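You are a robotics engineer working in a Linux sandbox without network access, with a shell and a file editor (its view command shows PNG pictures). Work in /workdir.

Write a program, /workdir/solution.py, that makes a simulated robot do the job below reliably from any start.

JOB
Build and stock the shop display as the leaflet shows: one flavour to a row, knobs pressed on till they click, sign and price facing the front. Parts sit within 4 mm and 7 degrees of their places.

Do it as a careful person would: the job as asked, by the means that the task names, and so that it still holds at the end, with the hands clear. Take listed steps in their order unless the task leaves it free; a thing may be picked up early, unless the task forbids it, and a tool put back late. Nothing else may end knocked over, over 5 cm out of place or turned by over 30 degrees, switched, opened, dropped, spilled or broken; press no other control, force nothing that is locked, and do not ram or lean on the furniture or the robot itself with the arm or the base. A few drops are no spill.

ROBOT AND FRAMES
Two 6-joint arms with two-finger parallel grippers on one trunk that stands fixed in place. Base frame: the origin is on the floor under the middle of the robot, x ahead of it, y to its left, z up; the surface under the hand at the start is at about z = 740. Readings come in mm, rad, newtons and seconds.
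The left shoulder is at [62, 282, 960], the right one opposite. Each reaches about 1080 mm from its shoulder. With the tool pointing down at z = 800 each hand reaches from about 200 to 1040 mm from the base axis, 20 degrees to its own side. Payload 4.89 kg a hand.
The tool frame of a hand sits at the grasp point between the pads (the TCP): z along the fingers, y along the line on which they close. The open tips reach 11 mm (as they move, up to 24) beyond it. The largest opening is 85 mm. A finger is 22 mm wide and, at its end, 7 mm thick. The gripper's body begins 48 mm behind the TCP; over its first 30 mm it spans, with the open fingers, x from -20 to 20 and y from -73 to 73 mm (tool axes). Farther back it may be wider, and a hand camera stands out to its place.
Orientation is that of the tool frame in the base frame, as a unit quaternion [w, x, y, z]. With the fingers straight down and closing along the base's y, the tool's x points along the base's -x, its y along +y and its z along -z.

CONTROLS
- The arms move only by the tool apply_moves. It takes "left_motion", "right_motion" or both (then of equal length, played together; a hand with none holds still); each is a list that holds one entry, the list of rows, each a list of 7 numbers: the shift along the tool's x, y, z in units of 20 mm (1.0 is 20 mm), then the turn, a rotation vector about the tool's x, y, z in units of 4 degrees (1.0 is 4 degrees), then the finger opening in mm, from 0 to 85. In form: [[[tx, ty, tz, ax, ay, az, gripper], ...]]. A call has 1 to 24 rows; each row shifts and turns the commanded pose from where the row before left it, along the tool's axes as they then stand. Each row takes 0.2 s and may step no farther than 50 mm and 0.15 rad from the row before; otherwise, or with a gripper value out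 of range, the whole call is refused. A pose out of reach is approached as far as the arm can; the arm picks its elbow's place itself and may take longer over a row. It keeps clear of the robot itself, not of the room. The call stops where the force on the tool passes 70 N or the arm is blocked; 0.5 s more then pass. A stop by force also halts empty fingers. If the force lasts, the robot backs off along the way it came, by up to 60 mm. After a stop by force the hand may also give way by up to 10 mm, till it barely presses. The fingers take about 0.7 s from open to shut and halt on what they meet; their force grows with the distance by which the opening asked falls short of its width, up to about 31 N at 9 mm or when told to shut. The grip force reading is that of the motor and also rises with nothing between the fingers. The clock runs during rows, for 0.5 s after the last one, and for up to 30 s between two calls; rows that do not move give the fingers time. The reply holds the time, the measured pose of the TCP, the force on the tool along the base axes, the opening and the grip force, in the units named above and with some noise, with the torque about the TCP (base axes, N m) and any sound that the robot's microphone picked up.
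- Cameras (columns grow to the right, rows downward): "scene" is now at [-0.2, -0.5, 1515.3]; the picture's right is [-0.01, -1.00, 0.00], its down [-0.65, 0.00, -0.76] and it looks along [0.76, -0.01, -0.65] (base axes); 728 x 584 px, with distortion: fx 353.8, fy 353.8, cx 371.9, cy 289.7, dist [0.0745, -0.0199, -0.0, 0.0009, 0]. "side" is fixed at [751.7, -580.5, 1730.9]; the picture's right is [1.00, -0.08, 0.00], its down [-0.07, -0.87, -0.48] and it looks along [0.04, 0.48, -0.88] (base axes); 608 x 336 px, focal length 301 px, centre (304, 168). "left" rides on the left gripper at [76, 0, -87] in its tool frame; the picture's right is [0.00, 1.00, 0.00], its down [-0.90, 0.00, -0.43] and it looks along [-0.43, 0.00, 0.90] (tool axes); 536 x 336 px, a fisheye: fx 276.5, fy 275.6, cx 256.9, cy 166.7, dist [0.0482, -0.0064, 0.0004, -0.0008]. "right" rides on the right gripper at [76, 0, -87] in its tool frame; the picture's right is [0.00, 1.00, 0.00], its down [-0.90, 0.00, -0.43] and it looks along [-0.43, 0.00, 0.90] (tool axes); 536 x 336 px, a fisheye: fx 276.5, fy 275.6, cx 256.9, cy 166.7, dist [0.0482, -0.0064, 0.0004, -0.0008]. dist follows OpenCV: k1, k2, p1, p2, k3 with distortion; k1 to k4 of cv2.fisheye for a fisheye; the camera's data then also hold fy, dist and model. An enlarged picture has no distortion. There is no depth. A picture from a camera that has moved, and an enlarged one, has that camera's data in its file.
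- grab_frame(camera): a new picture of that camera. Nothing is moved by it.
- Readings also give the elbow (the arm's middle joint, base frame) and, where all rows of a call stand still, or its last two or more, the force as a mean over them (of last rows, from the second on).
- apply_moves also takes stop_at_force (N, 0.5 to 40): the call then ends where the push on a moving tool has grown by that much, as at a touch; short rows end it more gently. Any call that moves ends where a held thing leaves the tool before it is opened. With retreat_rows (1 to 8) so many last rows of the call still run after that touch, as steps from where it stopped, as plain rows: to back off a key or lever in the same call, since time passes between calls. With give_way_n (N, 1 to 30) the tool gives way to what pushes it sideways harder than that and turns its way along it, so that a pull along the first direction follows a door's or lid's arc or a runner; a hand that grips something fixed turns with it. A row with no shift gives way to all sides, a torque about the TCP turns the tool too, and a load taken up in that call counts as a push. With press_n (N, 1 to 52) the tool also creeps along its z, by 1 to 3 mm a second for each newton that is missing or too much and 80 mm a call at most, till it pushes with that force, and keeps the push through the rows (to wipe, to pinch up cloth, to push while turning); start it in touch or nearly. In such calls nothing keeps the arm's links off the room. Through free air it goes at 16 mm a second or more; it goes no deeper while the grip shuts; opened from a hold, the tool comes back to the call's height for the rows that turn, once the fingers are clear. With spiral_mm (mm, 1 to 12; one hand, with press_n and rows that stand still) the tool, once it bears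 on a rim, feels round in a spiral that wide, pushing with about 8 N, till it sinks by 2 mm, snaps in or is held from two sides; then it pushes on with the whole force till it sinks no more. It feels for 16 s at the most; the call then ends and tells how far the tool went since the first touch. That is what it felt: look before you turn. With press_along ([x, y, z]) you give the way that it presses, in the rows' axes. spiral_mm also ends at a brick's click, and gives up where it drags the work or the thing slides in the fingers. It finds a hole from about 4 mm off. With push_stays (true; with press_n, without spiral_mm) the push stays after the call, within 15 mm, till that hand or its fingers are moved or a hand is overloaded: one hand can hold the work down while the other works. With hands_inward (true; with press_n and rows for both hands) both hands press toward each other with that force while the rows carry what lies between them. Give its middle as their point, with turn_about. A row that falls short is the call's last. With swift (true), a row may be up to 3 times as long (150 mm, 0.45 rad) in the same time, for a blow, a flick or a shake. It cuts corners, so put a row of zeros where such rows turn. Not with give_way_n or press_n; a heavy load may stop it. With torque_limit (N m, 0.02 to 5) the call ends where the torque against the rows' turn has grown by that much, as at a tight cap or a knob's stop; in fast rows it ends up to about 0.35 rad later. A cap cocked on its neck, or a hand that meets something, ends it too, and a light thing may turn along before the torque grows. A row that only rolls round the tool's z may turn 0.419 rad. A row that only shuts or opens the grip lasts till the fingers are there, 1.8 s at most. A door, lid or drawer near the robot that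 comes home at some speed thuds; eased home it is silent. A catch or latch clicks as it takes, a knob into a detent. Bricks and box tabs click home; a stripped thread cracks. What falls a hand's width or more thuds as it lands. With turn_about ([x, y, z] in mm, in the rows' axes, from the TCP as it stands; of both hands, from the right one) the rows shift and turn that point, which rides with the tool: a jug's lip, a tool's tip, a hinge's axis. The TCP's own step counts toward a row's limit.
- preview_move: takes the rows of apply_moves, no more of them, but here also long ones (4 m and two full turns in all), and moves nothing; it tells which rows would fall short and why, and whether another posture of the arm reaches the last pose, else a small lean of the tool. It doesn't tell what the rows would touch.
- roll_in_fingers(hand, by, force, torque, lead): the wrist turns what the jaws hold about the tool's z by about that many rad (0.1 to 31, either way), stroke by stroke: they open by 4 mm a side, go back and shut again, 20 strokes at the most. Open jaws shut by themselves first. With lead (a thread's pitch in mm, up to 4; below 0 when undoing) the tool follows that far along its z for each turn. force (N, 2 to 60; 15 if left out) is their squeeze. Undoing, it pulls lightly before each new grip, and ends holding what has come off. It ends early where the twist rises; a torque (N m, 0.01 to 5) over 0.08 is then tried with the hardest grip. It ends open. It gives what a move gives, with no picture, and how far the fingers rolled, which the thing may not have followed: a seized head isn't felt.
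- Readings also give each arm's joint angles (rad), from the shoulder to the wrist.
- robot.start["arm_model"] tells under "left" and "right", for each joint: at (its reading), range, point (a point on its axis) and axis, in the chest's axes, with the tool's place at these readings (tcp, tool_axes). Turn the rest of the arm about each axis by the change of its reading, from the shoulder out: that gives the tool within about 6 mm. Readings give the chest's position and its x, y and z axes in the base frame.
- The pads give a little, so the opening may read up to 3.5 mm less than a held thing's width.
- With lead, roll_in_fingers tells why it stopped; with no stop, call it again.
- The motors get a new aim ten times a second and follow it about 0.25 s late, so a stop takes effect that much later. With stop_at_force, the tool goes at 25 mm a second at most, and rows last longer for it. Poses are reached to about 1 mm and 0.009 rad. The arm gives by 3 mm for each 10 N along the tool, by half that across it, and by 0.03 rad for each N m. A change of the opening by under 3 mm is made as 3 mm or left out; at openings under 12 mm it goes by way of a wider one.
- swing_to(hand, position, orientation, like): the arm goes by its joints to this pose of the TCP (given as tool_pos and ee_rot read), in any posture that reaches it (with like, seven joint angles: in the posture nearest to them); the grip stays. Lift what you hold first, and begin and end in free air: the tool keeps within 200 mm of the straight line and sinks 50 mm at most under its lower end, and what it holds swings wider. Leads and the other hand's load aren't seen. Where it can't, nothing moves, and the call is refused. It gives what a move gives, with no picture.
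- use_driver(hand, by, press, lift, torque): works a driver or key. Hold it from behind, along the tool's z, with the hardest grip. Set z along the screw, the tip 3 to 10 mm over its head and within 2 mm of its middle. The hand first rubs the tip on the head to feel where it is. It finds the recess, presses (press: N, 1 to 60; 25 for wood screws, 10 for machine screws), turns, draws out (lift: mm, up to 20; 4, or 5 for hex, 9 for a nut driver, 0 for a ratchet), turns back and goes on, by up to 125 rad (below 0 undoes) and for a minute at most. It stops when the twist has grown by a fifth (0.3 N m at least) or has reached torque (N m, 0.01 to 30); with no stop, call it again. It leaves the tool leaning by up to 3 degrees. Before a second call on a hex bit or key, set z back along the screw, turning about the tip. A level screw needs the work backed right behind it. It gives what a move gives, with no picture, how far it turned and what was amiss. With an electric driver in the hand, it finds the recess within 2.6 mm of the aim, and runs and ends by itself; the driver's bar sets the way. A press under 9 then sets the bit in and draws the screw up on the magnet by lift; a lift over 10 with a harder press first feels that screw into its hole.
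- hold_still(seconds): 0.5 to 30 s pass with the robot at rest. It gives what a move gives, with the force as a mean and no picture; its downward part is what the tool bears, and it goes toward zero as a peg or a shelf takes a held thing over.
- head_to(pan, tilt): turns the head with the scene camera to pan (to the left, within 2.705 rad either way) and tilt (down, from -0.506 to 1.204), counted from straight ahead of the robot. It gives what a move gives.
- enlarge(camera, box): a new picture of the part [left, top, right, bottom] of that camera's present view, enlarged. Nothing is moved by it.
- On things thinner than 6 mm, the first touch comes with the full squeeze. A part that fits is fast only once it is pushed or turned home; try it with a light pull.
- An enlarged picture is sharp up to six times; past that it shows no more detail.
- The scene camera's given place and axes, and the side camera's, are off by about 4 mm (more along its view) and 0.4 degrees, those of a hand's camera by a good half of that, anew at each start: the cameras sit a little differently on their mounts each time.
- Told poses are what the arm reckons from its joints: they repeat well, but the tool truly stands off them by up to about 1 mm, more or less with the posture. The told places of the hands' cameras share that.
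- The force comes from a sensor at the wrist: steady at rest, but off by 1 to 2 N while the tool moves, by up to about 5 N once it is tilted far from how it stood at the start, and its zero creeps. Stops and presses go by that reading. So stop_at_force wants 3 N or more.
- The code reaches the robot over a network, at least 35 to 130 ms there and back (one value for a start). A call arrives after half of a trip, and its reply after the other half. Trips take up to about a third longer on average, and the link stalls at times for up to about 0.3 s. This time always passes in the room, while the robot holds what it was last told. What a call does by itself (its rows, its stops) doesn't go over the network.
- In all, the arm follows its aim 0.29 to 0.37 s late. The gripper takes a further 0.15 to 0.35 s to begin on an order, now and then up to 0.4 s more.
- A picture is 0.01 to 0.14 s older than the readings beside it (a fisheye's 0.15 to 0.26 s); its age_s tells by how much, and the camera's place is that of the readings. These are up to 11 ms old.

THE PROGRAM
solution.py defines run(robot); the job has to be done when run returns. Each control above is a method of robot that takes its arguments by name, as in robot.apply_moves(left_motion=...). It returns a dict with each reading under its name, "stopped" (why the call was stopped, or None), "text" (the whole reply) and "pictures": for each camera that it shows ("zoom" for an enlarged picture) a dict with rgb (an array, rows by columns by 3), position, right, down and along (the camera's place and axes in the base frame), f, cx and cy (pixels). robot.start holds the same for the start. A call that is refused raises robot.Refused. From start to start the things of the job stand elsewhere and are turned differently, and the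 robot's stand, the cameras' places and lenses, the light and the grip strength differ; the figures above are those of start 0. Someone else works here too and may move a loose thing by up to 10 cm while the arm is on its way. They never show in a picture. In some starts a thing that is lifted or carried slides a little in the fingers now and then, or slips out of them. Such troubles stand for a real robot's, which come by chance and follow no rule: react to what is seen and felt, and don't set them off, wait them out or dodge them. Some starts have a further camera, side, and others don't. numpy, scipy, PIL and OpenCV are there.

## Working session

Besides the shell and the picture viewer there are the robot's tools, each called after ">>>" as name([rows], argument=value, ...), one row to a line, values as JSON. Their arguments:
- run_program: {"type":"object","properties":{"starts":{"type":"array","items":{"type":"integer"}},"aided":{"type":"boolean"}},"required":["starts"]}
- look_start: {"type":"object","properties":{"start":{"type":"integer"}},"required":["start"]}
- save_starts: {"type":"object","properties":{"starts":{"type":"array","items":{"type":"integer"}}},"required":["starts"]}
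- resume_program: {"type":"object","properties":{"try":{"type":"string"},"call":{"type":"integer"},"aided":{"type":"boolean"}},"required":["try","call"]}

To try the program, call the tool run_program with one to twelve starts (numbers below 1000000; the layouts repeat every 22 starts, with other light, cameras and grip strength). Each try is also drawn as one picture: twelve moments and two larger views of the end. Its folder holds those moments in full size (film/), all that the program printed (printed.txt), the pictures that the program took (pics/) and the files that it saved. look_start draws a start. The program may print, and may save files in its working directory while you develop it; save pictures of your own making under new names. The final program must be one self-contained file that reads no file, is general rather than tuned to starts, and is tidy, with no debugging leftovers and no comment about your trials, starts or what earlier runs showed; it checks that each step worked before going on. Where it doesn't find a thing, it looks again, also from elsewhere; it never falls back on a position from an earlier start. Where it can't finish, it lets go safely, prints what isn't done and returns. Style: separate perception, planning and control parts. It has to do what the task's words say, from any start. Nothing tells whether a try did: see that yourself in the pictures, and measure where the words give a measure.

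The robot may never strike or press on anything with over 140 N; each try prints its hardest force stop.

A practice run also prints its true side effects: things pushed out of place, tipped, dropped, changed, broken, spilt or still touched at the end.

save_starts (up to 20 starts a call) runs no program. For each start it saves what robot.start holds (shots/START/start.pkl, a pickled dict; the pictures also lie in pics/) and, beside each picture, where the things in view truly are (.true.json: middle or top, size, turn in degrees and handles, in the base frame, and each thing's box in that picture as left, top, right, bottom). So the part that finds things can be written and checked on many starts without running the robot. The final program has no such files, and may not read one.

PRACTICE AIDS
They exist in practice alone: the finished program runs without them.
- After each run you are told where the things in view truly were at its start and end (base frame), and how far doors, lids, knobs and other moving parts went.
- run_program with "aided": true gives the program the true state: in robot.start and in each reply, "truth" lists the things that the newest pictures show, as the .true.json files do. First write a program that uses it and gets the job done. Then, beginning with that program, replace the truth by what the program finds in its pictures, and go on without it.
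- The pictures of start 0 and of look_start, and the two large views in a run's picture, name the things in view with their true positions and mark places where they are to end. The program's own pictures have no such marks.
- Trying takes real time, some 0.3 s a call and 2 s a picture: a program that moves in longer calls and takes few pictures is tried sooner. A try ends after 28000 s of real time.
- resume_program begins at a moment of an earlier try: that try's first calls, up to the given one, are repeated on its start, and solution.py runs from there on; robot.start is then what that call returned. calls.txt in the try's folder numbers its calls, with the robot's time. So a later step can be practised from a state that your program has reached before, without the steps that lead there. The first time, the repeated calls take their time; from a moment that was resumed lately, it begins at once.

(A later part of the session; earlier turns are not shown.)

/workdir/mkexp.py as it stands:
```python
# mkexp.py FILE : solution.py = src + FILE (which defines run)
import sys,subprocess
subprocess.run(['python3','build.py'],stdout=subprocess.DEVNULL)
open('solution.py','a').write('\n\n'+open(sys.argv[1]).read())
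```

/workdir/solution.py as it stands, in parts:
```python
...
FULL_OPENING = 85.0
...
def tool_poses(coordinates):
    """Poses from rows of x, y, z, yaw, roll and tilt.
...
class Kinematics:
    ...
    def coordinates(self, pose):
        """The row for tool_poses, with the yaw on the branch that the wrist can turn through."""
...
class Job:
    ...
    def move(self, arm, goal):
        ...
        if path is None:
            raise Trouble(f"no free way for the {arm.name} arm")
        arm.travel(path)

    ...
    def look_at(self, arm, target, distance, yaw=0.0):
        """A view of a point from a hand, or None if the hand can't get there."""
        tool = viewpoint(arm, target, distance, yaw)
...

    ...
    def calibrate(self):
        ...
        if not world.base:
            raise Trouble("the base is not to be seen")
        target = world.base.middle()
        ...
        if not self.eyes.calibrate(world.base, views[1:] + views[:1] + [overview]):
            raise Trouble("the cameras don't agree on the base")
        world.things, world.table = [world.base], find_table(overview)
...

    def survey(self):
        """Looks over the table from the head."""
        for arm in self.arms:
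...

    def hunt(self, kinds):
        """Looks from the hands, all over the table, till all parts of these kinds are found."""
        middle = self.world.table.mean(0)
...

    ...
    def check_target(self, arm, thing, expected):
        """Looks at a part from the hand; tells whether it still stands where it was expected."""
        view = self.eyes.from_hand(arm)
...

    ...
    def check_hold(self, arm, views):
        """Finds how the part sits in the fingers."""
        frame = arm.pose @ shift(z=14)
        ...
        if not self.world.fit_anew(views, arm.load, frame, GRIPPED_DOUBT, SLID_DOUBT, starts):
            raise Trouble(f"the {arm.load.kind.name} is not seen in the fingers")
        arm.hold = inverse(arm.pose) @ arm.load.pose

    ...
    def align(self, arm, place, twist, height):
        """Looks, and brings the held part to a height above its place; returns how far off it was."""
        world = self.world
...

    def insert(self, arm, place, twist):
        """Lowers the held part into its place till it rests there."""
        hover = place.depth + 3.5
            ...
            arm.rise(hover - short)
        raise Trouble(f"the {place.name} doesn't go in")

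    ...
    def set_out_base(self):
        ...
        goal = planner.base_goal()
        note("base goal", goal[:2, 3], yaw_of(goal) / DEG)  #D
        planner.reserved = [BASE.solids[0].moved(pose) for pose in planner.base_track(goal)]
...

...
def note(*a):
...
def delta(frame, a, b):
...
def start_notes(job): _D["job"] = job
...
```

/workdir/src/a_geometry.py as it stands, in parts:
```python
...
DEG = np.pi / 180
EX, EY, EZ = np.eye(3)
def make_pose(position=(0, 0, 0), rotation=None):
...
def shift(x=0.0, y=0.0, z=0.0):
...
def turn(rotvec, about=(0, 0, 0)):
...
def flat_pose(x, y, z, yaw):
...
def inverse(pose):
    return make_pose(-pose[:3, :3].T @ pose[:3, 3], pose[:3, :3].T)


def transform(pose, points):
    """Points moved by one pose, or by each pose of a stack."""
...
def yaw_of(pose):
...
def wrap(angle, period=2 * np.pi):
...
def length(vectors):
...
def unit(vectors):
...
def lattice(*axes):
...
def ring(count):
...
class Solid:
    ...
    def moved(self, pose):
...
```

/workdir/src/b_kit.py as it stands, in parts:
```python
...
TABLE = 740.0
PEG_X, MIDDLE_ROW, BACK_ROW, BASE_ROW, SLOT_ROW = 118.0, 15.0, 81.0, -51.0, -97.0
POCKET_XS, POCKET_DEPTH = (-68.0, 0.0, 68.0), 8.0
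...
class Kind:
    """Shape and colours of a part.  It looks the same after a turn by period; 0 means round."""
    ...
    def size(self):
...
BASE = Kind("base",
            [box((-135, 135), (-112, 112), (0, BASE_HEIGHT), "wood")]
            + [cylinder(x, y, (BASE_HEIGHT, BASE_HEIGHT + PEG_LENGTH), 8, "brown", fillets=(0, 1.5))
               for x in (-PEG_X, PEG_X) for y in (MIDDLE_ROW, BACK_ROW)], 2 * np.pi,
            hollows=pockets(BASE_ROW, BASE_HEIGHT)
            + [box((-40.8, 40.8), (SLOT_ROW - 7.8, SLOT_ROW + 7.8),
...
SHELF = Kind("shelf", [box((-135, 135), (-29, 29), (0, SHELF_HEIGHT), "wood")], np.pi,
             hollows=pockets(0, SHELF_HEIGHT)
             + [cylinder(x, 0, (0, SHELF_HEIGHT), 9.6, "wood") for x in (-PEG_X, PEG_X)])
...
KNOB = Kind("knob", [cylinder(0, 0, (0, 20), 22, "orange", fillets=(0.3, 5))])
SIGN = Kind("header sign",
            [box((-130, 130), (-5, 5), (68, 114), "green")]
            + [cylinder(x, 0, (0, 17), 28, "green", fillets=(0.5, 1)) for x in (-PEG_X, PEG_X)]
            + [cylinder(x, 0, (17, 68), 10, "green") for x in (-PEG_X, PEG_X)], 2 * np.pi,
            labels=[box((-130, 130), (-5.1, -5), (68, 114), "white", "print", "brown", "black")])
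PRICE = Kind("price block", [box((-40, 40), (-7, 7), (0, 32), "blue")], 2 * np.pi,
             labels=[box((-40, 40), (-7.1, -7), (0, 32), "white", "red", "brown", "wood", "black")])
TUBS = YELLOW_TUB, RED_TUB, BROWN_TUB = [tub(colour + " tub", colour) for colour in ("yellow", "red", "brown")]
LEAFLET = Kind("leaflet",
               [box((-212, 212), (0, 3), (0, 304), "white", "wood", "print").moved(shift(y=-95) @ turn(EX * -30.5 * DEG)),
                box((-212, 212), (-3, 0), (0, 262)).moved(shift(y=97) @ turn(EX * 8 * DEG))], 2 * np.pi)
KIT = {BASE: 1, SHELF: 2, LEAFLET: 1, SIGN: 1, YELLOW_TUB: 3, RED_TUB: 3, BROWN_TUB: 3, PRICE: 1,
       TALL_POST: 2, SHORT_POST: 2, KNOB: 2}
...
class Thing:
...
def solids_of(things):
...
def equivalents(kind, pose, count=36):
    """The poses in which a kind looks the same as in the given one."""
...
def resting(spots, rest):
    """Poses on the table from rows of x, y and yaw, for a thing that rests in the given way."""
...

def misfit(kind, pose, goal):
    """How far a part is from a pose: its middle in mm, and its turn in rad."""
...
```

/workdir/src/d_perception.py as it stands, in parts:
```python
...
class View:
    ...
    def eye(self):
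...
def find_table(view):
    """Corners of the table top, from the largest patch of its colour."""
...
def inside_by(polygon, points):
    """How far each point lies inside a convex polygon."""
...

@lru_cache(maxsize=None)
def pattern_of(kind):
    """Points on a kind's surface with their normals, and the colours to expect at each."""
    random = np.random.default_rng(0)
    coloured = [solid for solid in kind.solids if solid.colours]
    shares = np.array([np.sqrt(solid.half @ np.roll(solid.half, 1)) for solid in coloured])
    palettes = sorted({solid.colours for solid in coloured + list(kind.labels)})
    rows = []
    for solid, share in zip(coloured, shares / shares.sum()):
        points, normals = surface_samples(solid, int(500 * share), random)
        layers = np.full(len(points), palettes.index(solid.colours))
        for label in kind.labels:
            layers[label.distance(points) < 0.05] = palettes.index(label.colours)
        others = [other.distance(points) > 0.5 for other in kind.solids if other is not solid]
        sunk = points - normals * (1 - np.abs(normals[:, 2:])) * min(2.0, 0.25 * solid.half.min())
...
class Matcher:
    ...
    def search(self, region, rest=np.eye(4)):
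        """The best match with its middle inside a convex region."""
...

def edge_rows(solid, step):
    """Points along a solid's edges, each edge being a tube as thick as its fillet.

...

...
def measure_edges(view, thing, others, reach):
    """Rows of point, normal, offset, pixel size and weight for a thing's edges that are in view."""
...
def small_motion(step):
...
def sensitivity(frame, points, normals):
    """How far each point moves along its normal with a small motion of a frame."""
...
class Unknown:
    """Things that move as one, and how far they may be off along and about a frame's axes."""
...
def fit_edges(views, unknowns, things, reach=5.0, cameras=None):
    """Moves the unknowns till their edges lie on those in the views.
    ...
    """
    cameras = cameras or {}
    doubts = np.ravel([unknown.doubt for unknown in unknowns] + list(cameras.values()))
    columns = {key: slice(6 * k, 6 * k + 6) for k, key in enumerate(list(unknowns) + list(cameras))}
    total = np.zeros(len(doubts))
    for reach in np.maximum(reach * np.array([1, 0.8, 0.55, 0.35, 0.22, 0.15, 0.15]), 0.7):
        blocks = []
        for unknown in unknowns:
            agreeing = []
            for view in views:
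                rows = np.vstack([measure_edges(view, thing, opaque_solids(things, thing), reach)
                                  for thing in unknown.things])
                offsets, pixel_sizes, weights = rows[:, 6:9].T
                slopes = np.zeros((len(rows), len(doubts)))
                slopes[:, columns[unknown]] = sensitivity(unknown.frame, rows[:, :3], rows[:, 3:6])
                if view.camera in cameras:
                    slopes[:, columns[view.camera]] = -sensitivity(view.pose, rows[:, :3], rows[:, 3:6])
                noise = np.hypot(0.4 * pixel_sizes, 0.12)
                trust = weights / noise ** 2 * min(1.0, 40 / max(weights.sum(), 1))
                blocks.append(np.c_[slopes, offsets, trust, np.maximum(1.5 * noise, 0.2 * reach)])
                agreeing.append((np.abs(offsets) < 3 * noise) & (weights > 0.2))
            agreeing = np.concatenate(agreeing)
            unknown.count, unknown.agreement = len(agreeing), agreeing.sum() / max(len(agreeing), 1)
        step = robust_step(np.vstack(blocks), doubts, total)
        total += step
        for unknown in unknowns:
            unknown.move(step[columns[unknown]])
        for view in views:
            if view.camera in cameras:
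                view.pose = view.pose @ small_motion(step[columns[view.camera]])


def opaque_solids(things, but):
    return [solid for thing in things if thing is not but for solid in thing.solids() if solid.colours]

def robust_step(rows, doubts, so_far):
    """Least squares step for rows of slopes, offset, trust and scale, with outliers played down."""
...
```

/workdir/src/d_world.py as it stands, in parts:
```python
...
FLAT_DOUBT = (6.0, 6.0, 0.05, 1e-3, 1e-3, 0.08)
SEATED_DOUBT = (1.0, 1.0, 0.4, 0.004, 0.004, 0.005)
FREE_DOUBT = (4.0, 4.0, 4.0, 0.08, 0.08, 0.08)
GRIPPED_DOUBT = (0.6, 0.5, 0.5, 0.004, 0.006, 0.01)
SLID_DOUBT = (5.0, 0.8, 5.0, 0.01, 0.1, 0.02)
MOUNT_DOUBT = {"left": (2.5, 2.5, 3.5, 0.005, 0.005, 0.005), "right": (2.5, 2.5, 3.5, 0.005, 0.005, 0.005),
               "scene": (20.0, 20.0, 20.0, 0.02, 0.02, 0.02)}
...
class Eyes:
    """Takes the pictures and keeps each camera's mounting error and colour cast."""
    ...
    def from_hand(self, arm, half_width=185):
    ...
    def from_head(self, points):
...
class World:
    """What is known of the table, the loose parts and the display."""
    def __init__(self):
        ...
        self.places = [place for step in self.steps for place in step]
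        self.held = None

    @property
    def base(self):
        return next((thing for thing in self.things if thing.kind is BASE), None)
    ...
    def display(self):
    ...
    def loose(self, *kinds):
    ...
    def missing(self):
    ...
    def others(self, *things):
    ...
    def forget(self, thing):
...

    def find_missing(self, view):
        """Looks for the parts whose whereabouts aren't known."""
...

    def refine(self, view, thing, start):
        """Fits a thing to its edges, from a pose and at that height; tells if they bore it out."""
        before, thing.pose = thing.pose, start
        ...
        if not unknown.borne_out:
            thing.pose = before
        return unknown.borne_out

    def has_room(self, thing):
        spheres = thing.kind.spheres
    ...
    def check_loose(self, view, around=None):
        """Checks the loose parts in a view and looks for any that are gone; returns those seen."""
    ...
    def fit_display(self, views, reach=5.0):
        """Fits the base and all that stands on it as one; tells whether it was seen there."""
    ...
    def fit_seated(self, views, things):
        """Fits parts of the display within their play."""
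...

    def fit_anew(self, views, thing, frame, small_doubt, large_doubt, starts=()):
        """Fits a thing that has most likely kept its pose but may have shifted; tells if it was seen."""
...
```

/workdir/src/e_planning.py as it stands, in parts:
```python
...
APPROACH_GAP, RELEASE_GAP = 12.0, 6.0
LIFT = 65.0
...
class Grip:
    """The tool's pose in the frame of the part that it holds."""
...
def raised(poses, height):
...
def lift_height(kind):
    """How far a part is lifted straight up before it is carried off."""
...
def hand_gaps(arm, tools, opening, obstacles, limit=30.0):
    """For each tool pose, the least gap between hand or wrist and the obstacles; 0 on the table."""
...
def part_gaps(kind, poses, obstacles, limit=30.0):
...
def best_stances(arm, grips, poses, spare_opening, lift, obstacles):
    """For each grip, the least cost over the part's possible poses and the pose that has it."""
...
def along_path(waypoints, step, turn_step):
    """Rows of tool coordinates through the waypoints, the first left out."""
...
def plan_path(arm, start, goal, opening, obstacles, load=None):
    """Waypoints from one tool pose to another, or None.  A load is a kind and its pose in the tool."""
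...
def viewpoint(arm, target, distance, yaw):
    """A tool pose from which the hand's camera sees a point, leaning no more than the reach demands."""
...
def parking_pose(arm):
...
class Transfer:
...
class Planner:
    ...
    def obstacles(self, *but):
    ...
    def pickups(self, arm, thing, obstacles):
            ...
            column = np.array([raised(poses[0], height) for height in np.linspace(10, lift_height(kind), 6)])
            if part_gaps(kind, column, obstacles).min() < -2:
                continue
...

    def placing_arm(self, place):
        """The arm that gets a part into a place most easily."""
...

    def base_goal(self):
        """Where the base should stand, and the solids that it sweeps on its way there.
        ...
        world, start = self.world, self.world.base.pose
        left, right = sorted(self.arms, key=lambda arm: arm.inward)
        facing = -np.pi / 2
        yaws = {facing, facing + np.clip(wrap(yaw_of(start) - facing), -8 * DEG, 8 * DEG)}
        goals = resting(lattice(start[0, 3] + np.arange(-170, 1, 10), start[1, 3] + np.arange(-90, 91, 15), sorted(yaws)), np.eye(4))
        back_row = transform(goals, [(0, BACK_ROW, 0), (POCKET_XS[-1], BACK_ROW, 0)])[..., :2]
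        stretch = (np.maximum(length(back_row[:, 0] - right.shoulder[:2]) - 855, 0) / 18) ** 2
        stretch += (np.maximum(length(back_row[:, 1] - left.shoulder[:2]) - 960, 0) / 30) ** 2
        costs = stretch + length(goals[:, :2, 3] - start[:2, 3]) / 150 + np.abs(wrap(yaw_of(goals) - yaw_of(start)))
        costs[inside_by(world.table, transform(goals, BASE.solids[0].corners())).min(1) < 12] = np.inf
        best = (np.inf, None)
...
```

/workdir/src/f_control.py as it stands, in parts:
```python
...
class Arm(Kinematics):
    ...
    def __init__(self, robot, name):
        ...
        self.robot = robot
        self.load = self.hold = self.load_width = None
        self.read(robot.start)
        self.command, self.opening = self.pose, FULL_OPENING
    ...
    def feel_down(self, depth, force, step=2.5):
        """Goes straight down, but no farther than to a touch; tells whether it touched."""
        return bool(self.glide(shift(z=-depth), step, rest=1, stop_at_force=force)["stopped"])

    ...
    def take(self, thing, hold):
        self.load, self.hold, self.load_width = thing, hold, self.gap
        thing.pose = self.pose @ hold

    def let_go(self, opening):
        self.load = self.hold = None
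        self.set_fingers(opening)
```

>>> run_program(starts=[0])

```text
start 0: the program ran to its end; ended at 230 s after 116 calls; force stops 0; side effects: show tall0 is still touched; picture: runs/013_start0/film.png
truly, at the start (base frame, mm): display base middle [860.0, -65.0, 756.0], turned -93.0 degrees; short post middle [609.0, -262.0, 764.0], turned -99.0 degrees; short post middle [1018.0, -171.0, 764.0], turned -148.0 degrees; display shelf middle [680.0, -355.0, 746.0], turned -89.0 degrees; tall post middle [869.0, -440.0, 781.0], turned 147.0 degrees; tall post middle [891.0, -366.0, 781.0], turned -108.0 degrees; display shelf middle [776.0, -361.0, 746.0], turned -86.0 degrees; header sign middle [947.0, -375.0, 797.0], turned -92.0 degrees; price block middle [669.0, -16.0, 756.0], turned 70.0 degrees; spiral cracker tub middle [888.0, 437.0, 766.0], turned 31.0 degrees; spiral cracker tub middle [613.0, 275.0, 766.0], turned 61.0 degrees; spiral cracker tub middle [831.0, 184.0, 766.0], turned 97.0 degrees; macaroni tub middle [792.0, 319.0, 766.0], turned -37.0 degrees; macaroni tub middle [713.0, 450.0, 766.0], turned 62.0 degrees; macaroni tub middle [970.0, 218.0, 766.0], turned -119.0 degrees; cheese stick tub middle [959.0, 129.0, 766.0], turned 70.0 degrees
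truly, at the end (base frame, mm): display base middle [762.0, -66.0, 756.0], turned -92.0 degrees; short post middle [609.0, -262.0, 764.0], turned -99.0 degrees; short post middle [1018.0, -171.0, 764.0], turned -148.0 degrees; display shelf middle [680.0, -355.0, 746.0], turned -89.0 degrees; tall post middle [839.0, -186.0, 867.0], turned 165.0 degrees; tall post middle [847.0, 49.0, 801.0], turned -70.0 degrees; display shelf middle [776.0, -361.0, 746.0], turned -86.0 degrees; header sign middle [947.0, -375.0, 797.0], turned -92.0 degrees; price block middle [852.0, -289.0, 756.0], turned 87.0 degrees; spiral cracker tub middle [888.0, 437.0, 766.0], turned 31.0 degrees; spiral cracker tub middle [613.0, 275.0, 766.0], turned 61.0 degrees; spiral cracker tub middle [831.0, 184.0, 766.0], turned 97.0 degrees; macaroni tub middle [792.0, 319.0, 766.0], turned -37.0 degrees; macaroni tub middle [713.0, 450.0, 766.0], turned 62.0 degrees; macaroni tub middle [970.0, 218.0, 766.0], turned -119.0 degrees; cheese stick tub middle [959.0, 129.0, 766.0], turned 70.0 degrees
Not done: the display is not where it was
```

```bash
cd /workdir; sed -n '/plan left tall/,$p' runs/013_start0/log.txt | grep -v "found" | cut -c1-160 | tail -40; N=$(grep " pic " runs/013_start0/log.txt | tail -6 | awk '{printf "%se ",$3}'); python3 sv.py 13 0 $N
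```

```text
175 plan left tall post True right 1.24 [28.2 -0.0 8.0]
179 pic 86 right
185 pic 90 right
187 settle 1 [-0.0 0.3 -0.2]
188 gripped tall post 23.80 [-0.1 -0.3 -0.2]
195 pic 95 right
195 display [0.1 -0.5 -0.0] 1.00 118
195   fit tall post 0.92 76 [-0.5 0.0 1.0 0.0 0.5 -0.0]
195   fit tall post 0.94 77 [-1.1 0.0 1.8 0.1 1.2 -0.0]
200 settle 1 [0.2 -0.2 0.1]
200 pic 99 right
200 display [0.2 -0.2 -0.0] 1.00 85
200   fit tall post 0.88 77 [-0.3 -0.3 0.4 0.1 0.2 -0.1]
200   fit tall post 0.88 77 [-0.6 -0.2 0.8 0.1 0.5 -0.0]
203 settle 2 [0.2 -0.1 -0.0]
206 insert left tall post False -0.83 [0.9 0.6 3.0]
210 pic 105 right
210 display [0.1 -0.1 -0.0] 0.76 123
210   fit tall post 0.00 131 [3.9 4.5 -0.0 0.0 -0.0 0.0]
210   fit tall post 0.00 99 [2.9 8.7 -1.1 -0.7 6.1 0.1]
210 seated left tall post False [0.013 0.000]
210 plan right tall post True right 1.10 [8.1 -0.0 -0.0]
215 pic 107 right
221 pic 111 right
223 settle 1 [0.2 0.0 -0.6]
224 gripped tall post 23.80 [0.2 -0.0 -0.6]
230 pic 116 right
230 display [-16.3 -7.7 0.0] 0.00 0
230 TROUBLE the display is not where it was
230 GAVE UP the display is not where it was
```

View /workdir/pics/m.png

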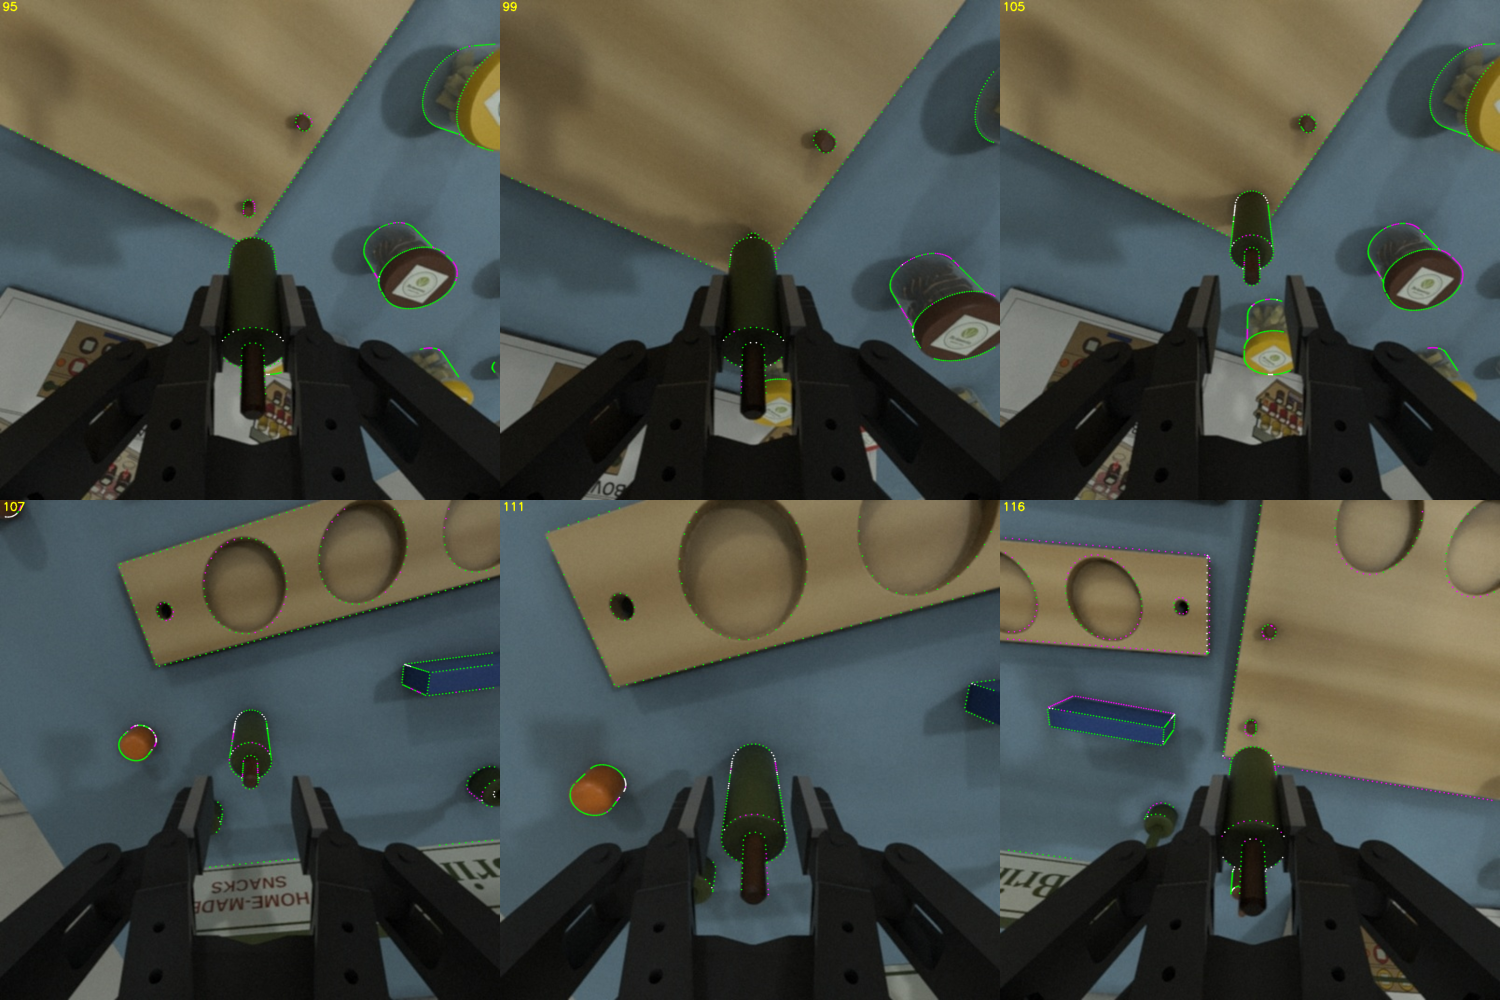

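```bash
cd /workdir
python3 - <<'E'
p='src/a_geometry.py'; s=open(p).read()
s=s.replace('''    return make_pose(-pose[:3, :3].T @ pose[:3, 3], pose[:3, :3].T)''','''    return np.linalg.inv(pose)''')
open(p,'w').write(s)

p='src/b_kit.py'; s=open(p).read()
s=s.replace('''def misfit(''','''@lru_cache(maxsize=None)
def rests_of(kind):
    """The ways in which a part can rest on the table, with its middle over the origin; upright first."""
    angles = (0, 90, 180) if kind is not PRICE else (0, 90, -90, 180)
    if kind in (BASE, LEAFLET, SHELF, SIGN):
        angles = (0,)
    rests = []
    for angle in angles:
        pose = turn(EX * angle * DEG) @ shift(*-kind.middle)
        rests.append(shift(z=-transform(pose, kind.corners)[:, 2].min()) @ pose if angle else np.eye(4))
    return rests


def misfit(''')
open(p,'w').write(s)

p='src/d_perception.py'; s=open(p).read()
old=s[s.index('    cameras = cameras or {}'):s.index('def opaque_solids')]
new='''    cameras = cameras or {}
    doubts = np.r_[np.ravel([unknown.doubt for unknown in unknowns] + list(cameras.values())), SWELL_DOUBT]
    columns = {key: slice(6 * k, 6 * k + 6) for k, key in enumerate(list(unknowns) + list(cameras))}
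    total = np.zeros(len(doubts))
    for reach in np.maximum(reach * np.array([1, 0.8, 0.55, 0.35, 0.22, 0.15, 0.15]), 0.7):
        blocks = []
        for unknown in unknowns:
            agreeing = []
            for view in views:
                rows = np.vstack([measure_edges(view, thing, opaque_solids(things, thing), reach)
                                  for thing in unknown.things])
                offsets, pixel_sizes, weights = rows[:, 6:9].T
                slopes = np.zeros((len(rows), len(doubts)))
                slopes[:, columns[unknown]] = sensitivity(unknown.frame, rows[:, :3], rows[:, 3:6])
                if view.camera in cameras:
                    slopes[:, columns[view.camera]] = -sensitivity(view.pose, rows[:, :3], rows[:, 3:6])
                slopes[:, -1] = pixel_sizes
                noise = np.hypot(0.4 * pixel_sizes, 0.12)
                trust = weights / noise ** 2 * min(1.0, 40 / max(weights.sum(), 1))
                blocks.append(np.c_[slopes, offsets, trust, np.maximum(1.5 * noise, 0.2 * reach)])
                agreeing.append((np.abs(offsets) < 3 * noise) & (weights > 0.2))
            agreeing = np.concatenate(agreeing)
            unknown.count, unknown.agreement = len(agreeing), agreeing.sum() / max(len(agreeing), 1)
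        step = robust_step(np.vstack(blocks), doubts, total)
        total[:-1] += step[:-1]
        for unknown in unknowns:
            unknown.move(step[columns[unknown]])
        for view in views:
            if view.camera in cameras:
                view.pose = view.pose @ small_motion(step[columns[view.camera]])


'''
s=s.replace(old,new)
s=s.replace('''def edge_rows(solid, step):''','''SWELL_DOUBT = 0.6  # pixels by which blur may make all outlines look larger or smaller


def edge_rows(solid, step):''')
open(p,'w').write(s)

p='src/d_world.py'; s=open(p).read()
s=s.replace('''SLID_DOUBT = (5.0, 0.8, 5.0, 0.01, 0.1, 0.02)
''','''SLID_DOUBT = (0.8, 0.5, 5.0, 0.004, 0.03, 0.01)
TWISTED_DOUBT = (5.0, 0.8, 5.0, 0.01, 0.15, 0.03)
''')
s=s.replace('''        self.held = None

''','''        self.held = None
        self.upset = False

''',1)
old=s[s.index('    def find_missing('):s.index('    def refine(')]
s=s.replace(old,'''    def find(self, view, kind):
        """One more part of a kind in a view, or None.  After an upset it may also lie on its side."""
        matcher, found = self.matcher(view, kind), []
        for rest in rests_of(kind)[:None if self.upset else 1]:
            match = matcher.search(self.table, rest)
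            if match.good:
                thing = Thing(kind, match.pose)
                agreement = 1.0 if kind is LEAFLET else self.refine(view, thing, match.pose)
                note("found", kind.name, thing.pose[:3, 3], thing.pose[2, 2], match.score, match.share, agreement)  #D
                if agreement and self.has_room(thing):
                    found.append((agreement + match.score + 0.1 * rest[2, 2], thing))
        return max(found, key=lambda option: option[0])[1] if found else None

    def find_missing(self, view):
        """Looks for the parts whose whereabouts aren't known."""
        for kind in self.missing():
            while kind in self.missing() and (thing := self.find(view, kind)):
                self.things.append(thing)

''')
s=s.replace('''        """Fits a thing to its edges, from a pose and at that height; tells if they bore it out."""''','''        """Fits a thing to its edges, from a pose and at that height; tells how well they agree, or 0."""''')
s=s.replace('''            thing.pose = before
        return unknown.borne_out

    def has_room''','''            thing.pose = before
        return unknown.agreement * unknown.borne_out

    def has_room''')
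old=s[s.index('    def fit_anew('):]
s=s.replace(old,'''    def fit_anew(self, views, thing, frame, guesses):
        """Fits a thing from guesses, each a motion of a frame and a doubt, the likeliest first.

        Returns the number of the guess that was borne out best, or None.
        """
        expected, trials = thing.pose, []
        for number, (motion, doubt) in enumerate(guesses):
            thing.pose = frame @ motion @ inverse(frame) @ expected
            unknown = Unknown([thing], frame @ motion, doubt)
            fit_edges(views, [unknown], self.things, np.clip(1.2 * max(doubt), 2, 5))
            note("  fit", thing.kind.name, unknown.agreement, unknown.count, delta(frame, expected, thing.pose))  #D
            if unknown.borne_out:
                trials.append((unknown.agreement - 0.06 * np.sqrt(number), number, thing.pose))
            if trials and max(trials)[0] > 0.9 - 0.05 * number:
                break
        _, number, thing.pose = max(trials, default=(0, None, expected))
        return number

    def fit_held(self, views, tool):
        """Fits the part in a hand; tells whether it was seen, and whether it has slid."""
        closing = unit(tool[:3, 1] * (1, 1, 0))
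        frame = make_pose(transform(tool, EZ * 14), np.c_[np.cross(closing, EZ), closing, EZ])
        guesses = [(shift(), GRIPPED_DOUBT), (shift(z=-5), SLID_DOUBT), (shift(z=-11), SLID_DOUBT),
                   (shift(z=4), SLID_DOUBT), (shift(), TWISTED_DOUBT)]
        guesses += [(turn(EY * angle), TWISTED_DOUBT) for angle in np.array([-1, 1]) * 12 / self.held.kind.size.max()]
        number = self.fit_anew(views, self.held, frame, guesses)
        return number is not None, bool(number)

    def fit_placed(self, views, thing):
        """Fits a part that should be in its place; tells whether it was seen there or near there."""
        frame = make_pose(thing.pose[:3, 3], self.base.pose[:3, :3])
        guesses = [(shift(), SEATED_DOUBT), (shift(), FREE_DOUBT), (shift(z=5), FREE_DOUBT), (shift(z=10), FREE_DOUBT)]
        guesses += [(shift(*(6 * way + 7 * EZ)), FREE_DOUBT) for way in ring(4)]
        return self.fit_anew(views, thing, frame, guesses) is not None

    def in_place(self, thing, place):
        distance, angle = misfit(thing.kind, thing.pose, self.base.pose @ place.pose)
        note("seated", place.name, distance, angle / DEG, (inverse(self.base.pose @ place.pose) @ thing.pose)[:3, 3])  #D
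        return distance < 3.2 and angle < 5 * DEG

    def find_display(self, view):
        """Looks for the display around where it last stood; tells whether it was found."""
        things, pose = self.display(), self.base.pose
        solids = [solid.moved(inverse(pose)) for solid in solids_of(things)]
        matcher = self.matcher(view, Kind("display", solids, 2 * np.pi), things)
        match = matcher.search(pose[:2, 3] + 150 * ring(8)[:, :2])
        if not match.good:
            return False
        found = min((match.pose, match.pose @ turn(EZ * np.pi)), key=lambda option: misfit(BASE, option, pose)[1])
        self.move_display(found)
        return self.fit_display([view], 8.0)

    def move_display(self, pose):
        motion = flat_pose(*pose[:2, 3], TABLE, yaw_of(pose)) @ inverse(self.base.pose)
        for thing in self.display():
            thing.pose = motion @ thing.pose
''')
open(p,'w').write(s)

p='src/e_planning.py'; s=open(p).read()
s=s.replace('''            if part_gaps(kind, column, obstacles).min() < -2:''','''            if part_gaps(kind, column, self.obstacles(thing, *self.world.display())).min() < -2:''')
s=s.replace('''    def placing_arm(''','''    def drop_off(self, arm):
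        """A transfer that takes what an arm holds to a free spot, or None."""
        thing, grip = arm.load, Grip(inverse(arm.hold), arm.load_width)
        for spot in self.free_spots(thing, [arm], 8):
            costs, ends = best_stances(arm, [grip], equivalents(thing.kind, spot), RELEASE_GAP,
                                       lift_height(thing.kind), self.obstacles(thing))
            if np.isfinite(costs[0]):
                return Transfer(arm, thing, grip, thing.pose, ends[0], costs[0])
        return None

    def placing_arm(''')
s=s.replace('''    def base_goal(self):''','''    def stretch(self, poses):
        """How hard it is to reach the back row with the base in each of the poses."""
        left, right = sorted(self.arms, key=lambda arm: arm.inward)
        back_row = transform(poses, [(0, BACK_ROW, 0), (POCKET_XS[-1], BACK_ROW, 0)])[..., :2]
        return ((np.maximum(length(back_row[:, 0] - right.shoulder[:2]) - 855, 0) / 18) ** 2
                + (np.maximum(length(back_row[:, 1] - left.shoulder[:2]) - 960, 0) / 30) ** 2)

    def base_goal(self):''')
old=s[s.index("        left, right = sorted(self.arms, key=lambda arm: arm.inward)\n        facing"):s.index("        costs[inside_by(world.table, transform(goals")]
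s=s.replace(old,'''        facing = -np.pi / 2
        yaws = {facing, facing + np.clip(wrap(yaw_of(start) - facing), -8 * DEG, 8 * DEG)}
        spots = lattice(start[0, 3] + np.arange(-200, 41, 10), start[1, 3] + np.arange(-120, 121, 15), sorted(yaws))
        goals = resting(spots, np.eye(4))
        costs = (self.stretch(goals) + length(goals[:, :2, 3] - start[:2, 3]) / 150
                 + np.abs(wrap(yaw_of(goals) - yaw_of(start))))
''')
open(p,'w').write(s)

p='src/f_control.py'; s=open(p).read()
s=s.replace('''        self.load = self.hold = self.load_width = None
        self.read''','''        self.load = self.hold = self.firm_hold = self.load_width = None
        self.read''')
s=s.replace('''        self.load, self.hold, self.load_width = thing, hold, self.gap
''','''        self.load, self.hold, self.firm_hold, self.load_width = thing, hold, hold, self.gap
''')
s=s.replace('''        self.load = self.hold = None
        self.set_fingers(opening)''','''        self.load = None
        self.set_fingers(opening)''')
open(p,'w').write(s)
E
cat > src/g_job.py <<'E'


# ======================================================================================
# Control: getting about and looking around
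# ======================================================================================

class Scout:
    """Moves the hands through free air and keeps the knowledge of the table up to date."""

    def __init__(self, robot):
        self.arms = [Arm(robot, name) for name in ("left", "right")]
        self.eyes = Eyes(robot, self.arms)
        self.world = World()
        self.planner = Planner(self.world, self.arms)

    def move(self, arm, goal):
        load = (arm.load.kind, arm.hold) if arm.load else None
        path = plan_path(arm, arm.command, goal, max(arm.gap, arm.opening), self.planner.obstacles(arm.load), load)
        if path is None:
            raise Trouble(f"no free way for the {arm.name} arm")
        arm.travel(path)

    def park(self, *arms):
        for arm in arms:
            if length((arm.pose - parking_pose(arm))[:3, 3]) > 20:
                self.move(arm, parking_pose(arm))

    def go(self, arm, goal):
        """Takes an arm, with what it holds, to a pose, once the other is out of the way."""
        self.park(*(other for other in self.arms if other is not arm))
        self.move(arm, goal)

    def nearest_arm(self, point):
        return min(self.arms, key=lambda arm: length(arm.shoulder - point))

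    def look_at(self, arm, target, distance, yaw=0.0):
        """A view of a point from a hand, or None if the hand can't get there."""
        tool = viewpoint(arm, target, distance, yaw)
        if tool is None or hand_gaps(arm, tool[None], FULL_OPENING, self.planner.obstacles())[0] < 20:
            return None
        arm.opening = FULL_OPENING
        self.go(arm, tool)
        return self.eyes.from_hand(arm)

    def calibrate(self):
        """Finds the table and the parts, and tunes the cameras on the base."""
        world = self.world
        self.park(*self.arms)
        overview = self.eyes.overview()
        world.things, world.table = [], find_table(overview)
        world.find_missing(overview)
        if not world.base:
            raise Trouble("the base is not to be seen")
        views = [self.look_at(arm, world.base.middle(), 300, yaw * DEG) for arm in self.arms for yaw in (-60, 0, 60)]
        views = [view for view in views if view]
        if not self.eyes.calibrate(world.base, views[1:] + views[:1] + [overview]):
            raise Trouble("the cameras don't agree on the base")
        world.things, world.table = [world.base], find_table(overview)
        for view in [overview] + views:
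            world.find_missing(view)

    def survey(self):
        """Looks over the table from the head."""
        self.park(*self.arms)
        view = self.eyes.overview()
        if not self.world.display_stands(view) and not self.world.find_display(view):
            raise Trouble("the display is not to be seen")
        self.world.check_loose(view)

    def hunt(self, kinds):
        """Looks from the hands, all over the table, till all parts of these kinds are found."""
        middle = self.world.table.mean(0)
        for (x, yaw), y in itertools.product(((100, 0), (-170, 0), (160, 70), (-60, -70)), (-330, 0, 330)):
            if not set(kinds) & set(self.world.missing()):
                return
            target = np.r_[middle + (x, y), TABLE]
            view = self.look_at(self.nearest_arm(target), target, 380, yaw * DEG)
            if view:
                self.world.check_loose(view)


# ======================================================================================
# Control: handling the parts
# ======================================================================================

class Handler:
    """Picks parts up, and puts them down or into their places."""

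    def __init__(self, scout):
        self.scout, self.eyes, self.world, self.planner = scout, scout.eyes, scout.world, scout.planner

    def check_target(self, arm, thing, tolerance):
        """Looks at a part from the hand; tells whether it still stands where it was expected."""
        expected, view = thing.pose, self.eyes.from_hand(arm)
        if thing.kind is BASE:
            seen = self.world.fit_display([view])
            self.world.check_loose(view)
        else:
            seen = thing in self.world.check_loose(view, thing.middle())
        return seen and misfit(thing.kind, thing.pose, expected)[0] < tolerance

    def grasp(self, transfer):
        """Closes the fingers on a part; returns its pose in the tool's frame."""
        arm, thing, grip = transfer.arm, transfer.thing, transfer.grip
        name, lift = thing.kind.name, lift_height(thing.kind)
        relative = inverse(thing.pose) @ transfer.start
        opening = arm.opening = min(grip.width + transfer.spare_opening, FULL_OPENING)
        self.scout.go(arm, raised(transfer.start @ grip.tool, lift))
        if not self.check_target(arm, thing, 12):
            raise Trouble(f"the {name} is not where it was")
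        tool = thing.pose @ relative @ grip.tool
        if hand_gaps(arm, tool[None], opening, self.planner.obstacles(thing))[0] < 0.3:
            raise Trouble(f"no room to take the {name}")
        arm.settle(raised(tool, lift), tolerance=1.0, tries=1)
        if arm.feel_down(lift - 2, 7.0, 5.0) or not self.check_target(arm, thing, 3.5):
            arm.rise(tool[2, 3] + lift - arm.pose[2, 3])
            self.check_target(arm, thing, 0)
            raise Trouble(f"the {name} has moved")
        arm.settle(thing.pose @ relative @ grip.tool, tolerance=0.7, tries=2)
        hold = inverse(arm.pose) @ thing.pose @ relative
        arm.set_fingers(0)
        note("gripped", name, arm.gap, hold[:3, 3] - inverse(grip.tool)[:3, 3])  #D
        if not grip.width - 5 < arm.gap < grip.width + 3:
            arm.set_fingers(opening)
            arm.rise(lift)
            self.world.upset = True
            raise Trouble(f"the fingers missed the {name}")
        return shift(y=-transform(hold @ grip.tool, EZ * 15)[1]) @ hold

    def pick(self, transfer):
        transfer.arm.take(transfer.thing, self.grasp(transfer))
        self.world.held = transfer.thing
        transfer.arm.rise(lift_height(transfer.thing.kind))

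    def check_hold(self, arm, views):
        """Finds how the part sits in the fingers."""
        arm.load.pose = arm.pose @ arm.firm_hold
        seen, slid = self.world.fit_held(views, arm.pose)
        if not seen:
            raise Trouble(f"the {arm.load.kind.name} is not seen in the fingers")
        arm.hold = inverse(arm.pose) @ arm.load.pose
        if slid:
            arm.firm_hold = arm.hold

    def release(self, arm):
        lift = lift_height(arm.load.kind)
        self.world.held = None
        arm.let_go(arm.load_width + RELEASE_GAP)
        arm.rise(lift, 10.0)

    def put_down(self, transfer):
        """Stands the held part on the table."""
        arm, thing, lift = transfer.arm, transfer.thing, lift_height(transfer.thing.kind)
        self.scout.go(arm, raised(transfer.end @ transfer.grip.tool, lift))
        if self.world.fit_held([self.eyes.from_hand(arm)], arm.pose)[0]:
            arm.hold = inverse(arm.pose) @ thing.pose
        arm.settle(raised(transfer.end, lift - 10) @ inverse(arm.hold), tolerance=1.0, tries=1)
        if not arm.feel_down(lift - 18, 8.0, 5.0):
            arm.feel_down(20, 5.0, 2.0)
        self.release(arm)
        thing.pose = shift(z=transfer.end[2, 3] - thing.pose[2, 3]) @ thing.pose
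        if not self.check_target(arm, thing, 12):
            self.world.upset = True

    def views_of(self, arm, kind):
        """The hand's view and, for the long parts, the head's as well."""
        if kind not in (SHELF, SIGN):
            return [self.eyes.from_hand(arm)]
        span = transform(self.world.base.pose, lattice((-145, 145), (-120, 120), (0, 150 if kind is SHELF else 250)))
        return [self.eyes.from_hand(arm, 215), self.eyes.from_head(span)]

    def align(self, arm, place, twist, height):
        """Looks, and brings the held part to a height above its place; returns how far off it was."""
        world = self.world
        views = self.views_of(arm, place.kind)
        if not world.fit_display(views) and not world.find_display(views[0]):
            raise Trouble("the display is not where it was")
        world.fit_seated(views, [support.thing for support in place.supports])
        self.check_hold(arm, views)
        goal = world.goal(place) @ twist
        ends = np.outer((-PEG_X, PEG_X) if place.kind in (SHELF, SIGN) else (0,), EX)
        off = length(transform(raised(goal, height), ends) - transform(arm.load.pose, ends)).max()
        above = arm.load.pose[2, 3] - goal[2, 3]
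        if length((goal - arm.load.pose)[:2, 3]) > 12:
            self.scout.move(arm, raised(goal @ inverse(arm.hold), max(above, lift_height(place.kind))))
            return off
        if above > height + 5:
            arm.glide(raised(goal, above) @ inverse(arm.load.pose), 10.0)
            if arm.feel_down(above - height, 8.0, 5.0):
                arm.rise(8)
                return off
        arm.settle(raised(goal, height) @ inverse(arm.hold), transform(arm.hold, ends))
        return off

    def insert(self, arm, place, twist):
        """Lowers the held part into its place till it rests there."""
        hover = place.depth + 4
        for attempt in range(5):
            for _ in range(4):
                if self.align(arm, place, twist, hover) < 2.5:
                    break
            level = self.world.goal(place)[2, 3]
            touched = arm.feel_down(hover + 3, 6.0, 2.0)
            short = arm.load.pose[2, 3] - level
            note("insert", place.name, touched, short, arm.force)  #D
            if short > place.depth - 3 and attempt:
                reply = arm.play([], rest=4, press_n=10.0, spiral_mm=4.0, press_along=(-arm.pose[2, :3]).tolist())
                short = arm.load.pose[2, 3] - level
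                note("spiral", short, reply["text"][:200])  #D
            if short < (place.depth - 3 if place.kind is KNOB else 2):
                return
            arm.rise(hover - short)
        raise Trouble(f"the {place.name} doesn't go in")

    def press_home(self, arm, place):
        reply = arm.play([], rest=8, press_n=32.0, press_along=(-arm.pose[2, :3]).tolist())
        note("press", arm.load.pose[2, 3] - self.world.goal(place)[2, 3], arm.force, reply["text"][:100], reply["text"][-200:])  #D

    def fit(self, transfer, place):
        """Takes a part to its place and checks that it sits there."""
        arm, thing, world = transfer.arm, transfer.thing, self.world
        twist = inverse(world.goal(place)) @ transfer.end
        self.pick(transfer)
        self.scout.go(arm, raised(world.goal(place) @ twist @ transfer.grip.tool, lift_height(thing.kind)))
        self.insert(arm, place, twist)
        if place.kind is KNOB:
            self.press_home(arm, place)
        self.release(arm)
        views = self.views_of(arm, place.kind)
        world.fit_display(views)
        thing.pose = world.goal(place) @ twist
        if not world.fit_placed(views, thing):
            world.forget(thing)
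            world.upset = True
            raise Trouble(f"the {place.name} is not seen in its place")
        if not world.in_place(thing, place):
            raise Trouble(f"the {place.name} doesn't sit right")
        place.thing = thing

    def slide_base(self, transfer):
        """Pinches the base between two pockets and draws it over the table."""
        arm, world = transfer.arm, self.world
        self.grasp(transfer)
        hold = inverse(arm.pose) @ world.base.pose
        track = self.planner.base_track(transfer.end) @ inverse(world.base.pose) @ arm.command
        arm.play(tool_poses(along_path([arm.coordinates(pose) for pose in track], 5.0, 0.025)), rest=2, stop_at_force=20.0)
        world.move_display(arm.pose @ hold)
        arm.set_fingers(transfer.grip.width + transfer.spare_opening)
        arm.rise(LIFT)
        view = self.eyes.from_hand(arm)
        if not world.fit_display([view], 10.0) and not world.find_display(view):
            raise Trouble("the base is not where it was drawn")

    def free_hand(self, arm):
        """After a trouble: stands what the hand still holds on the table, or notes that it is lost."""
        thing = arm.load
        if arm.gap < 3:
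            self.world.forget(thing)
            self.world.held, self.world.upset = None, True
            arm.let_go(0)
            arm.rise(25)
            return
        arm.load_width = arm.gap
        arm.rise(max(TABLE + 170 - arm.pose[2, 3], 10))
        transfer = self.planner.drop_off(arm)
        if transfer is None:
            raise Trouble(f"no room to put the {thing.kind.name} down")
        self.put_down(transfer)


# ======================================================================================
# Control: the job
# ======================================================================================

class Job:
    """Carries out the leaflet's steps in their order, and takes up the thread after a trouble."""

    PATIENCE = 8

    def __init__(self, robot):
        self.scout = Scout(robot)
        self.handler = Handler(self.scout)
        self.arms, self.world, self.planner = self.scout.arms, self.scout.world, self.scout.planner
        self.calibrated = self.checked = False
        self.base_goal = None

    def put_aside(self, transfer):
        self.handler.pick(transfer)
        self.handler.put_down(transfer)
        self.planner.moved_aside.append(transfer.thing)

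    def base_is_handy(self):
        pose = self.world.base.pose
        if self.base_goal is not None and misfit(BASE, pose, self.base_goal)[0] < 15:
            return misfit(BASE, pose, self.base_goal)[1] < 5 * DEG
        return self.planner.stretch(pose[None])[0] < 1 and abs(wrap(yaw_of(pose) + np.pi / 2)) < 12 * DEG

    def set_out_base(self):
        """One move toward having the base within reach and facing the robot."""
        planner = self.planner
        goal = self.base_goal = planner.base_goal()
        note("base goal", goal[:2, 3], yaw_of(goal) / DEG)  #D
        in_the_way = planner.in_the_way(goal)
        if in_the_way:
            planner.reserved = [BASE.solids[0].moved(pose) for pose in planner.base_track(goal)]
            transfer = next(filter(None, map(planner.set_aside, in_the_way)), None)
            planner.reserved = []
            if transfer is None:
                raise Trouble("no room can be made for the base")
            self.put_aside(transfer)
        elif transfer := planner.base_grip(goal):
            self.handler.slide_base(transfer)

    def fill(self, place):
        """One move toward filling a place."""
        if not self.world.loose(place.kind):
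            self.scout.hunt([place.kind])
        if not self.world.loose(place.kind):
            raise Trouble(f"no {place.kind.name} is to be found")
        transfer, final = self.planner.next_transfer(place)
        if transfer is None:
            raise Trouble(f"no way to get at the {place.kind.name}")
        note("plan", place.name, final, transfer.arm.name, transfer.cost, transfer.arm.coordinates(transfer.end @ transfer.grip.tool)[3:] / DEG)  #D
        if final:
            self.handler.fit(transfer, place)
        else:
            self.put_aside(transfer)

    def check_display(self):
        """Looks the finished display over, and marks the parts that don't sit right as loose."""
        world = self.world
        target = transform(world.base.pose, (0, 0, 60))
        views = [self.scout.look_at(arm, target, 330, arm.inward * -30 * DEG) for arm in self.arms]
        self.scout.park(*self.arms)
        views = [view for view in views if view]
        world.fit_display(views)
        for place in world.places:
            if world.fit_placed(views, place.thing) and not world.in_place(place.thing, place):
                place.thing = None
        self.checked = all(place.thing for place in world.places)

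    def next_move(self):
        place = next((place for place in self.world.places if not place.thing), None)
        if not self.calibrated:
            self.scout.calibrate()
            self.calibrated = True
            self.scout.hunt(KIT)
        elif place is None:
            self.check_display()
        elif not self.base_is_handy() and not any(thing.kind in TUBS for thing in self.world.fitted()):
            self.set_out_base()
        else:
            self.fill(place)

    def recover(self, troubles):
        for arm in self.arms:
            if arm.load:
                self.handler.free_hand(arm)
        if self.calibrated and (troubles > 1 or self.world.missing()):
            self.scout.survey()

    def work(self):
        troubles, recovered = 0, True
        while not self.checked and troubles < self.PATIENCE:
            fitted = len(self.world.fitted())
            try:
                if not recovered:
                    self.recover(troubles)
                recovered = True
                self.next_move()
            except Trouble as trouble:
                note("TROUBLE", trouble)  #D
                troubles, recovered, self.last_trouble = troubles + 1, False, trouble
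            if len(self.world.fitted()) > fitted:
                troubles = 0


def run(robot):
    job = Job(robot)
    start_notes(job)  #D
    job.work()
    if not job.checked:
        print("Not done:", job.last_trouble)
E
python3 - <<'E'
p='/workdir/src/d_world.py'; s=open(p).read()
s=s.replace('''    def find_display(self, view):''','''    def display_stands(self, view):
        """Whether the head's view shows the display where it is thought to be."""
        things = [Thing(thing.kind, thing.pose) for thing in self.display()]
        unknown = Unknown(things, self.base.pose, FLAT_DOUBT)
        fit_edges([view], [unknown], things + self.others(*self.display()), 5.0)
        return unknown.borne_out and misfit(BASE, things[0].pose, self.base.pose)[0] < 4

    def find_display(self, view):''')
open(p,'w').write(s)
p='/workdir/src/f_control.py'; s=open(p).read()
s=s.replace('''        return bool(self.glide(shift(z=-depth), step, rest=1, stop_at_force=force)["stopped"])''','''        return bool(self.glide(shift(z=-depth), step, rest=2, stop_at_force=force)["stopped"])''')
open(p,'w').write(s)
E
python3 build.py; python3 -m pyflakes solution.py 2>&1 | head
```

```text
2173 lines
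python3.13: No module named pyflakes
```

>>> run_program(starts=[0])

```text
start 0: the program ran to its end; ended at 1120 s after 585 calls; force stops 0; side effects: none; picture: runs/014_start0/film.png
truly, at the start (base frame, mm): display base middle [860.0, -65.0, 756.0], turned -93.0 degrees; short post middle [609.0, -262.0, 764.0], turned -99.0 degrees; short post middle [1018.0, -171.0, 764.0], turned -148.0 degrees; display shelf middle [680.0, -355.0, 746.0], turned -89.0 degrees; tall post middle [869.0, -440.0, 781.0], turned 147.0 degrees; tall post middle [891.0, -366.0, 781.0], turned -108.0 degrees; display shelf middle [776.0, -361.0, 746.0], turned -86.0 degrees; header sign middle [947.0, -375.0, 797.0], turned -92.0 degrees; price block middle [669.0, -16.0, 756.0], turned 70.0 degrees; spiral cracker tub middle [888.0, 437.0, 766.0], turned 31.0 degrees; spiral cracker tub middle [613.0, 275.0, 766.0], turned 61.0 degrees; spiral cracker tub middle [831.0, 184.0, 766.0], turned 97.0 degrees; macaroni tub middle [792.0, 319.0, 766.0], turned -37.0 degrees; macaroni tub middle [713.0, 450.0, 766.0], turned 62.0 degrees; macaroni tub middle [970.0, 218.0, 766.0], turned -119.0 degrees; cheese stick tub middle [959.0, 129.0, 766.0], turned 70.0 degrees
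truly, at the end (base frame, mm): display base middle [761.0, -65.0, 756.0], turned -93.0 degrees; short post middle [771.0, -183.0, 784.0], turned -89.0 degrees; short post middle [781.0, 53.0, 784.0], turned -130.0 degrees; display shelf middle [843.0, -68.0, 826.0], turned 87.0 degrees; tall post middle [837.0, -186.0, 801.0], turned 165.0 degrees; tall post middle [847.0, 50.0, 801.0], turned -70.0 degrees; display shelf middle [775.0, -65.0, 792.0], turned 88.0 degrees; header sign middle [947.0, -375.0, 797.0], turned -92.0 degrees; price block middle [664.0, -60.0, 768.0], turned -92.0 degrees; spiral cracker tub middle [713.0, 6.0, 778.0], turned -10.0 degrees; spiral cracker tub middle [710.0, -62.0, 778.0], turned 49.0 degrees; spiral cracker tub middle [707.0, -130.0, 778.0], turned 90.0 degrees; macaroni tub middle [775.0, -65.0, 816.0], turned -79.0 degrees; macaroni tub middle [778.0, 3.0, 816.0], turned 10.0 degrees; macaroni tub middle [773.0, -133.0, 816.0], turned -141.0 degrees; cheese stick tub middle [839.0, -136.0, 850.0], turned 49.0 degrees
Not done: the header sign has moved
```

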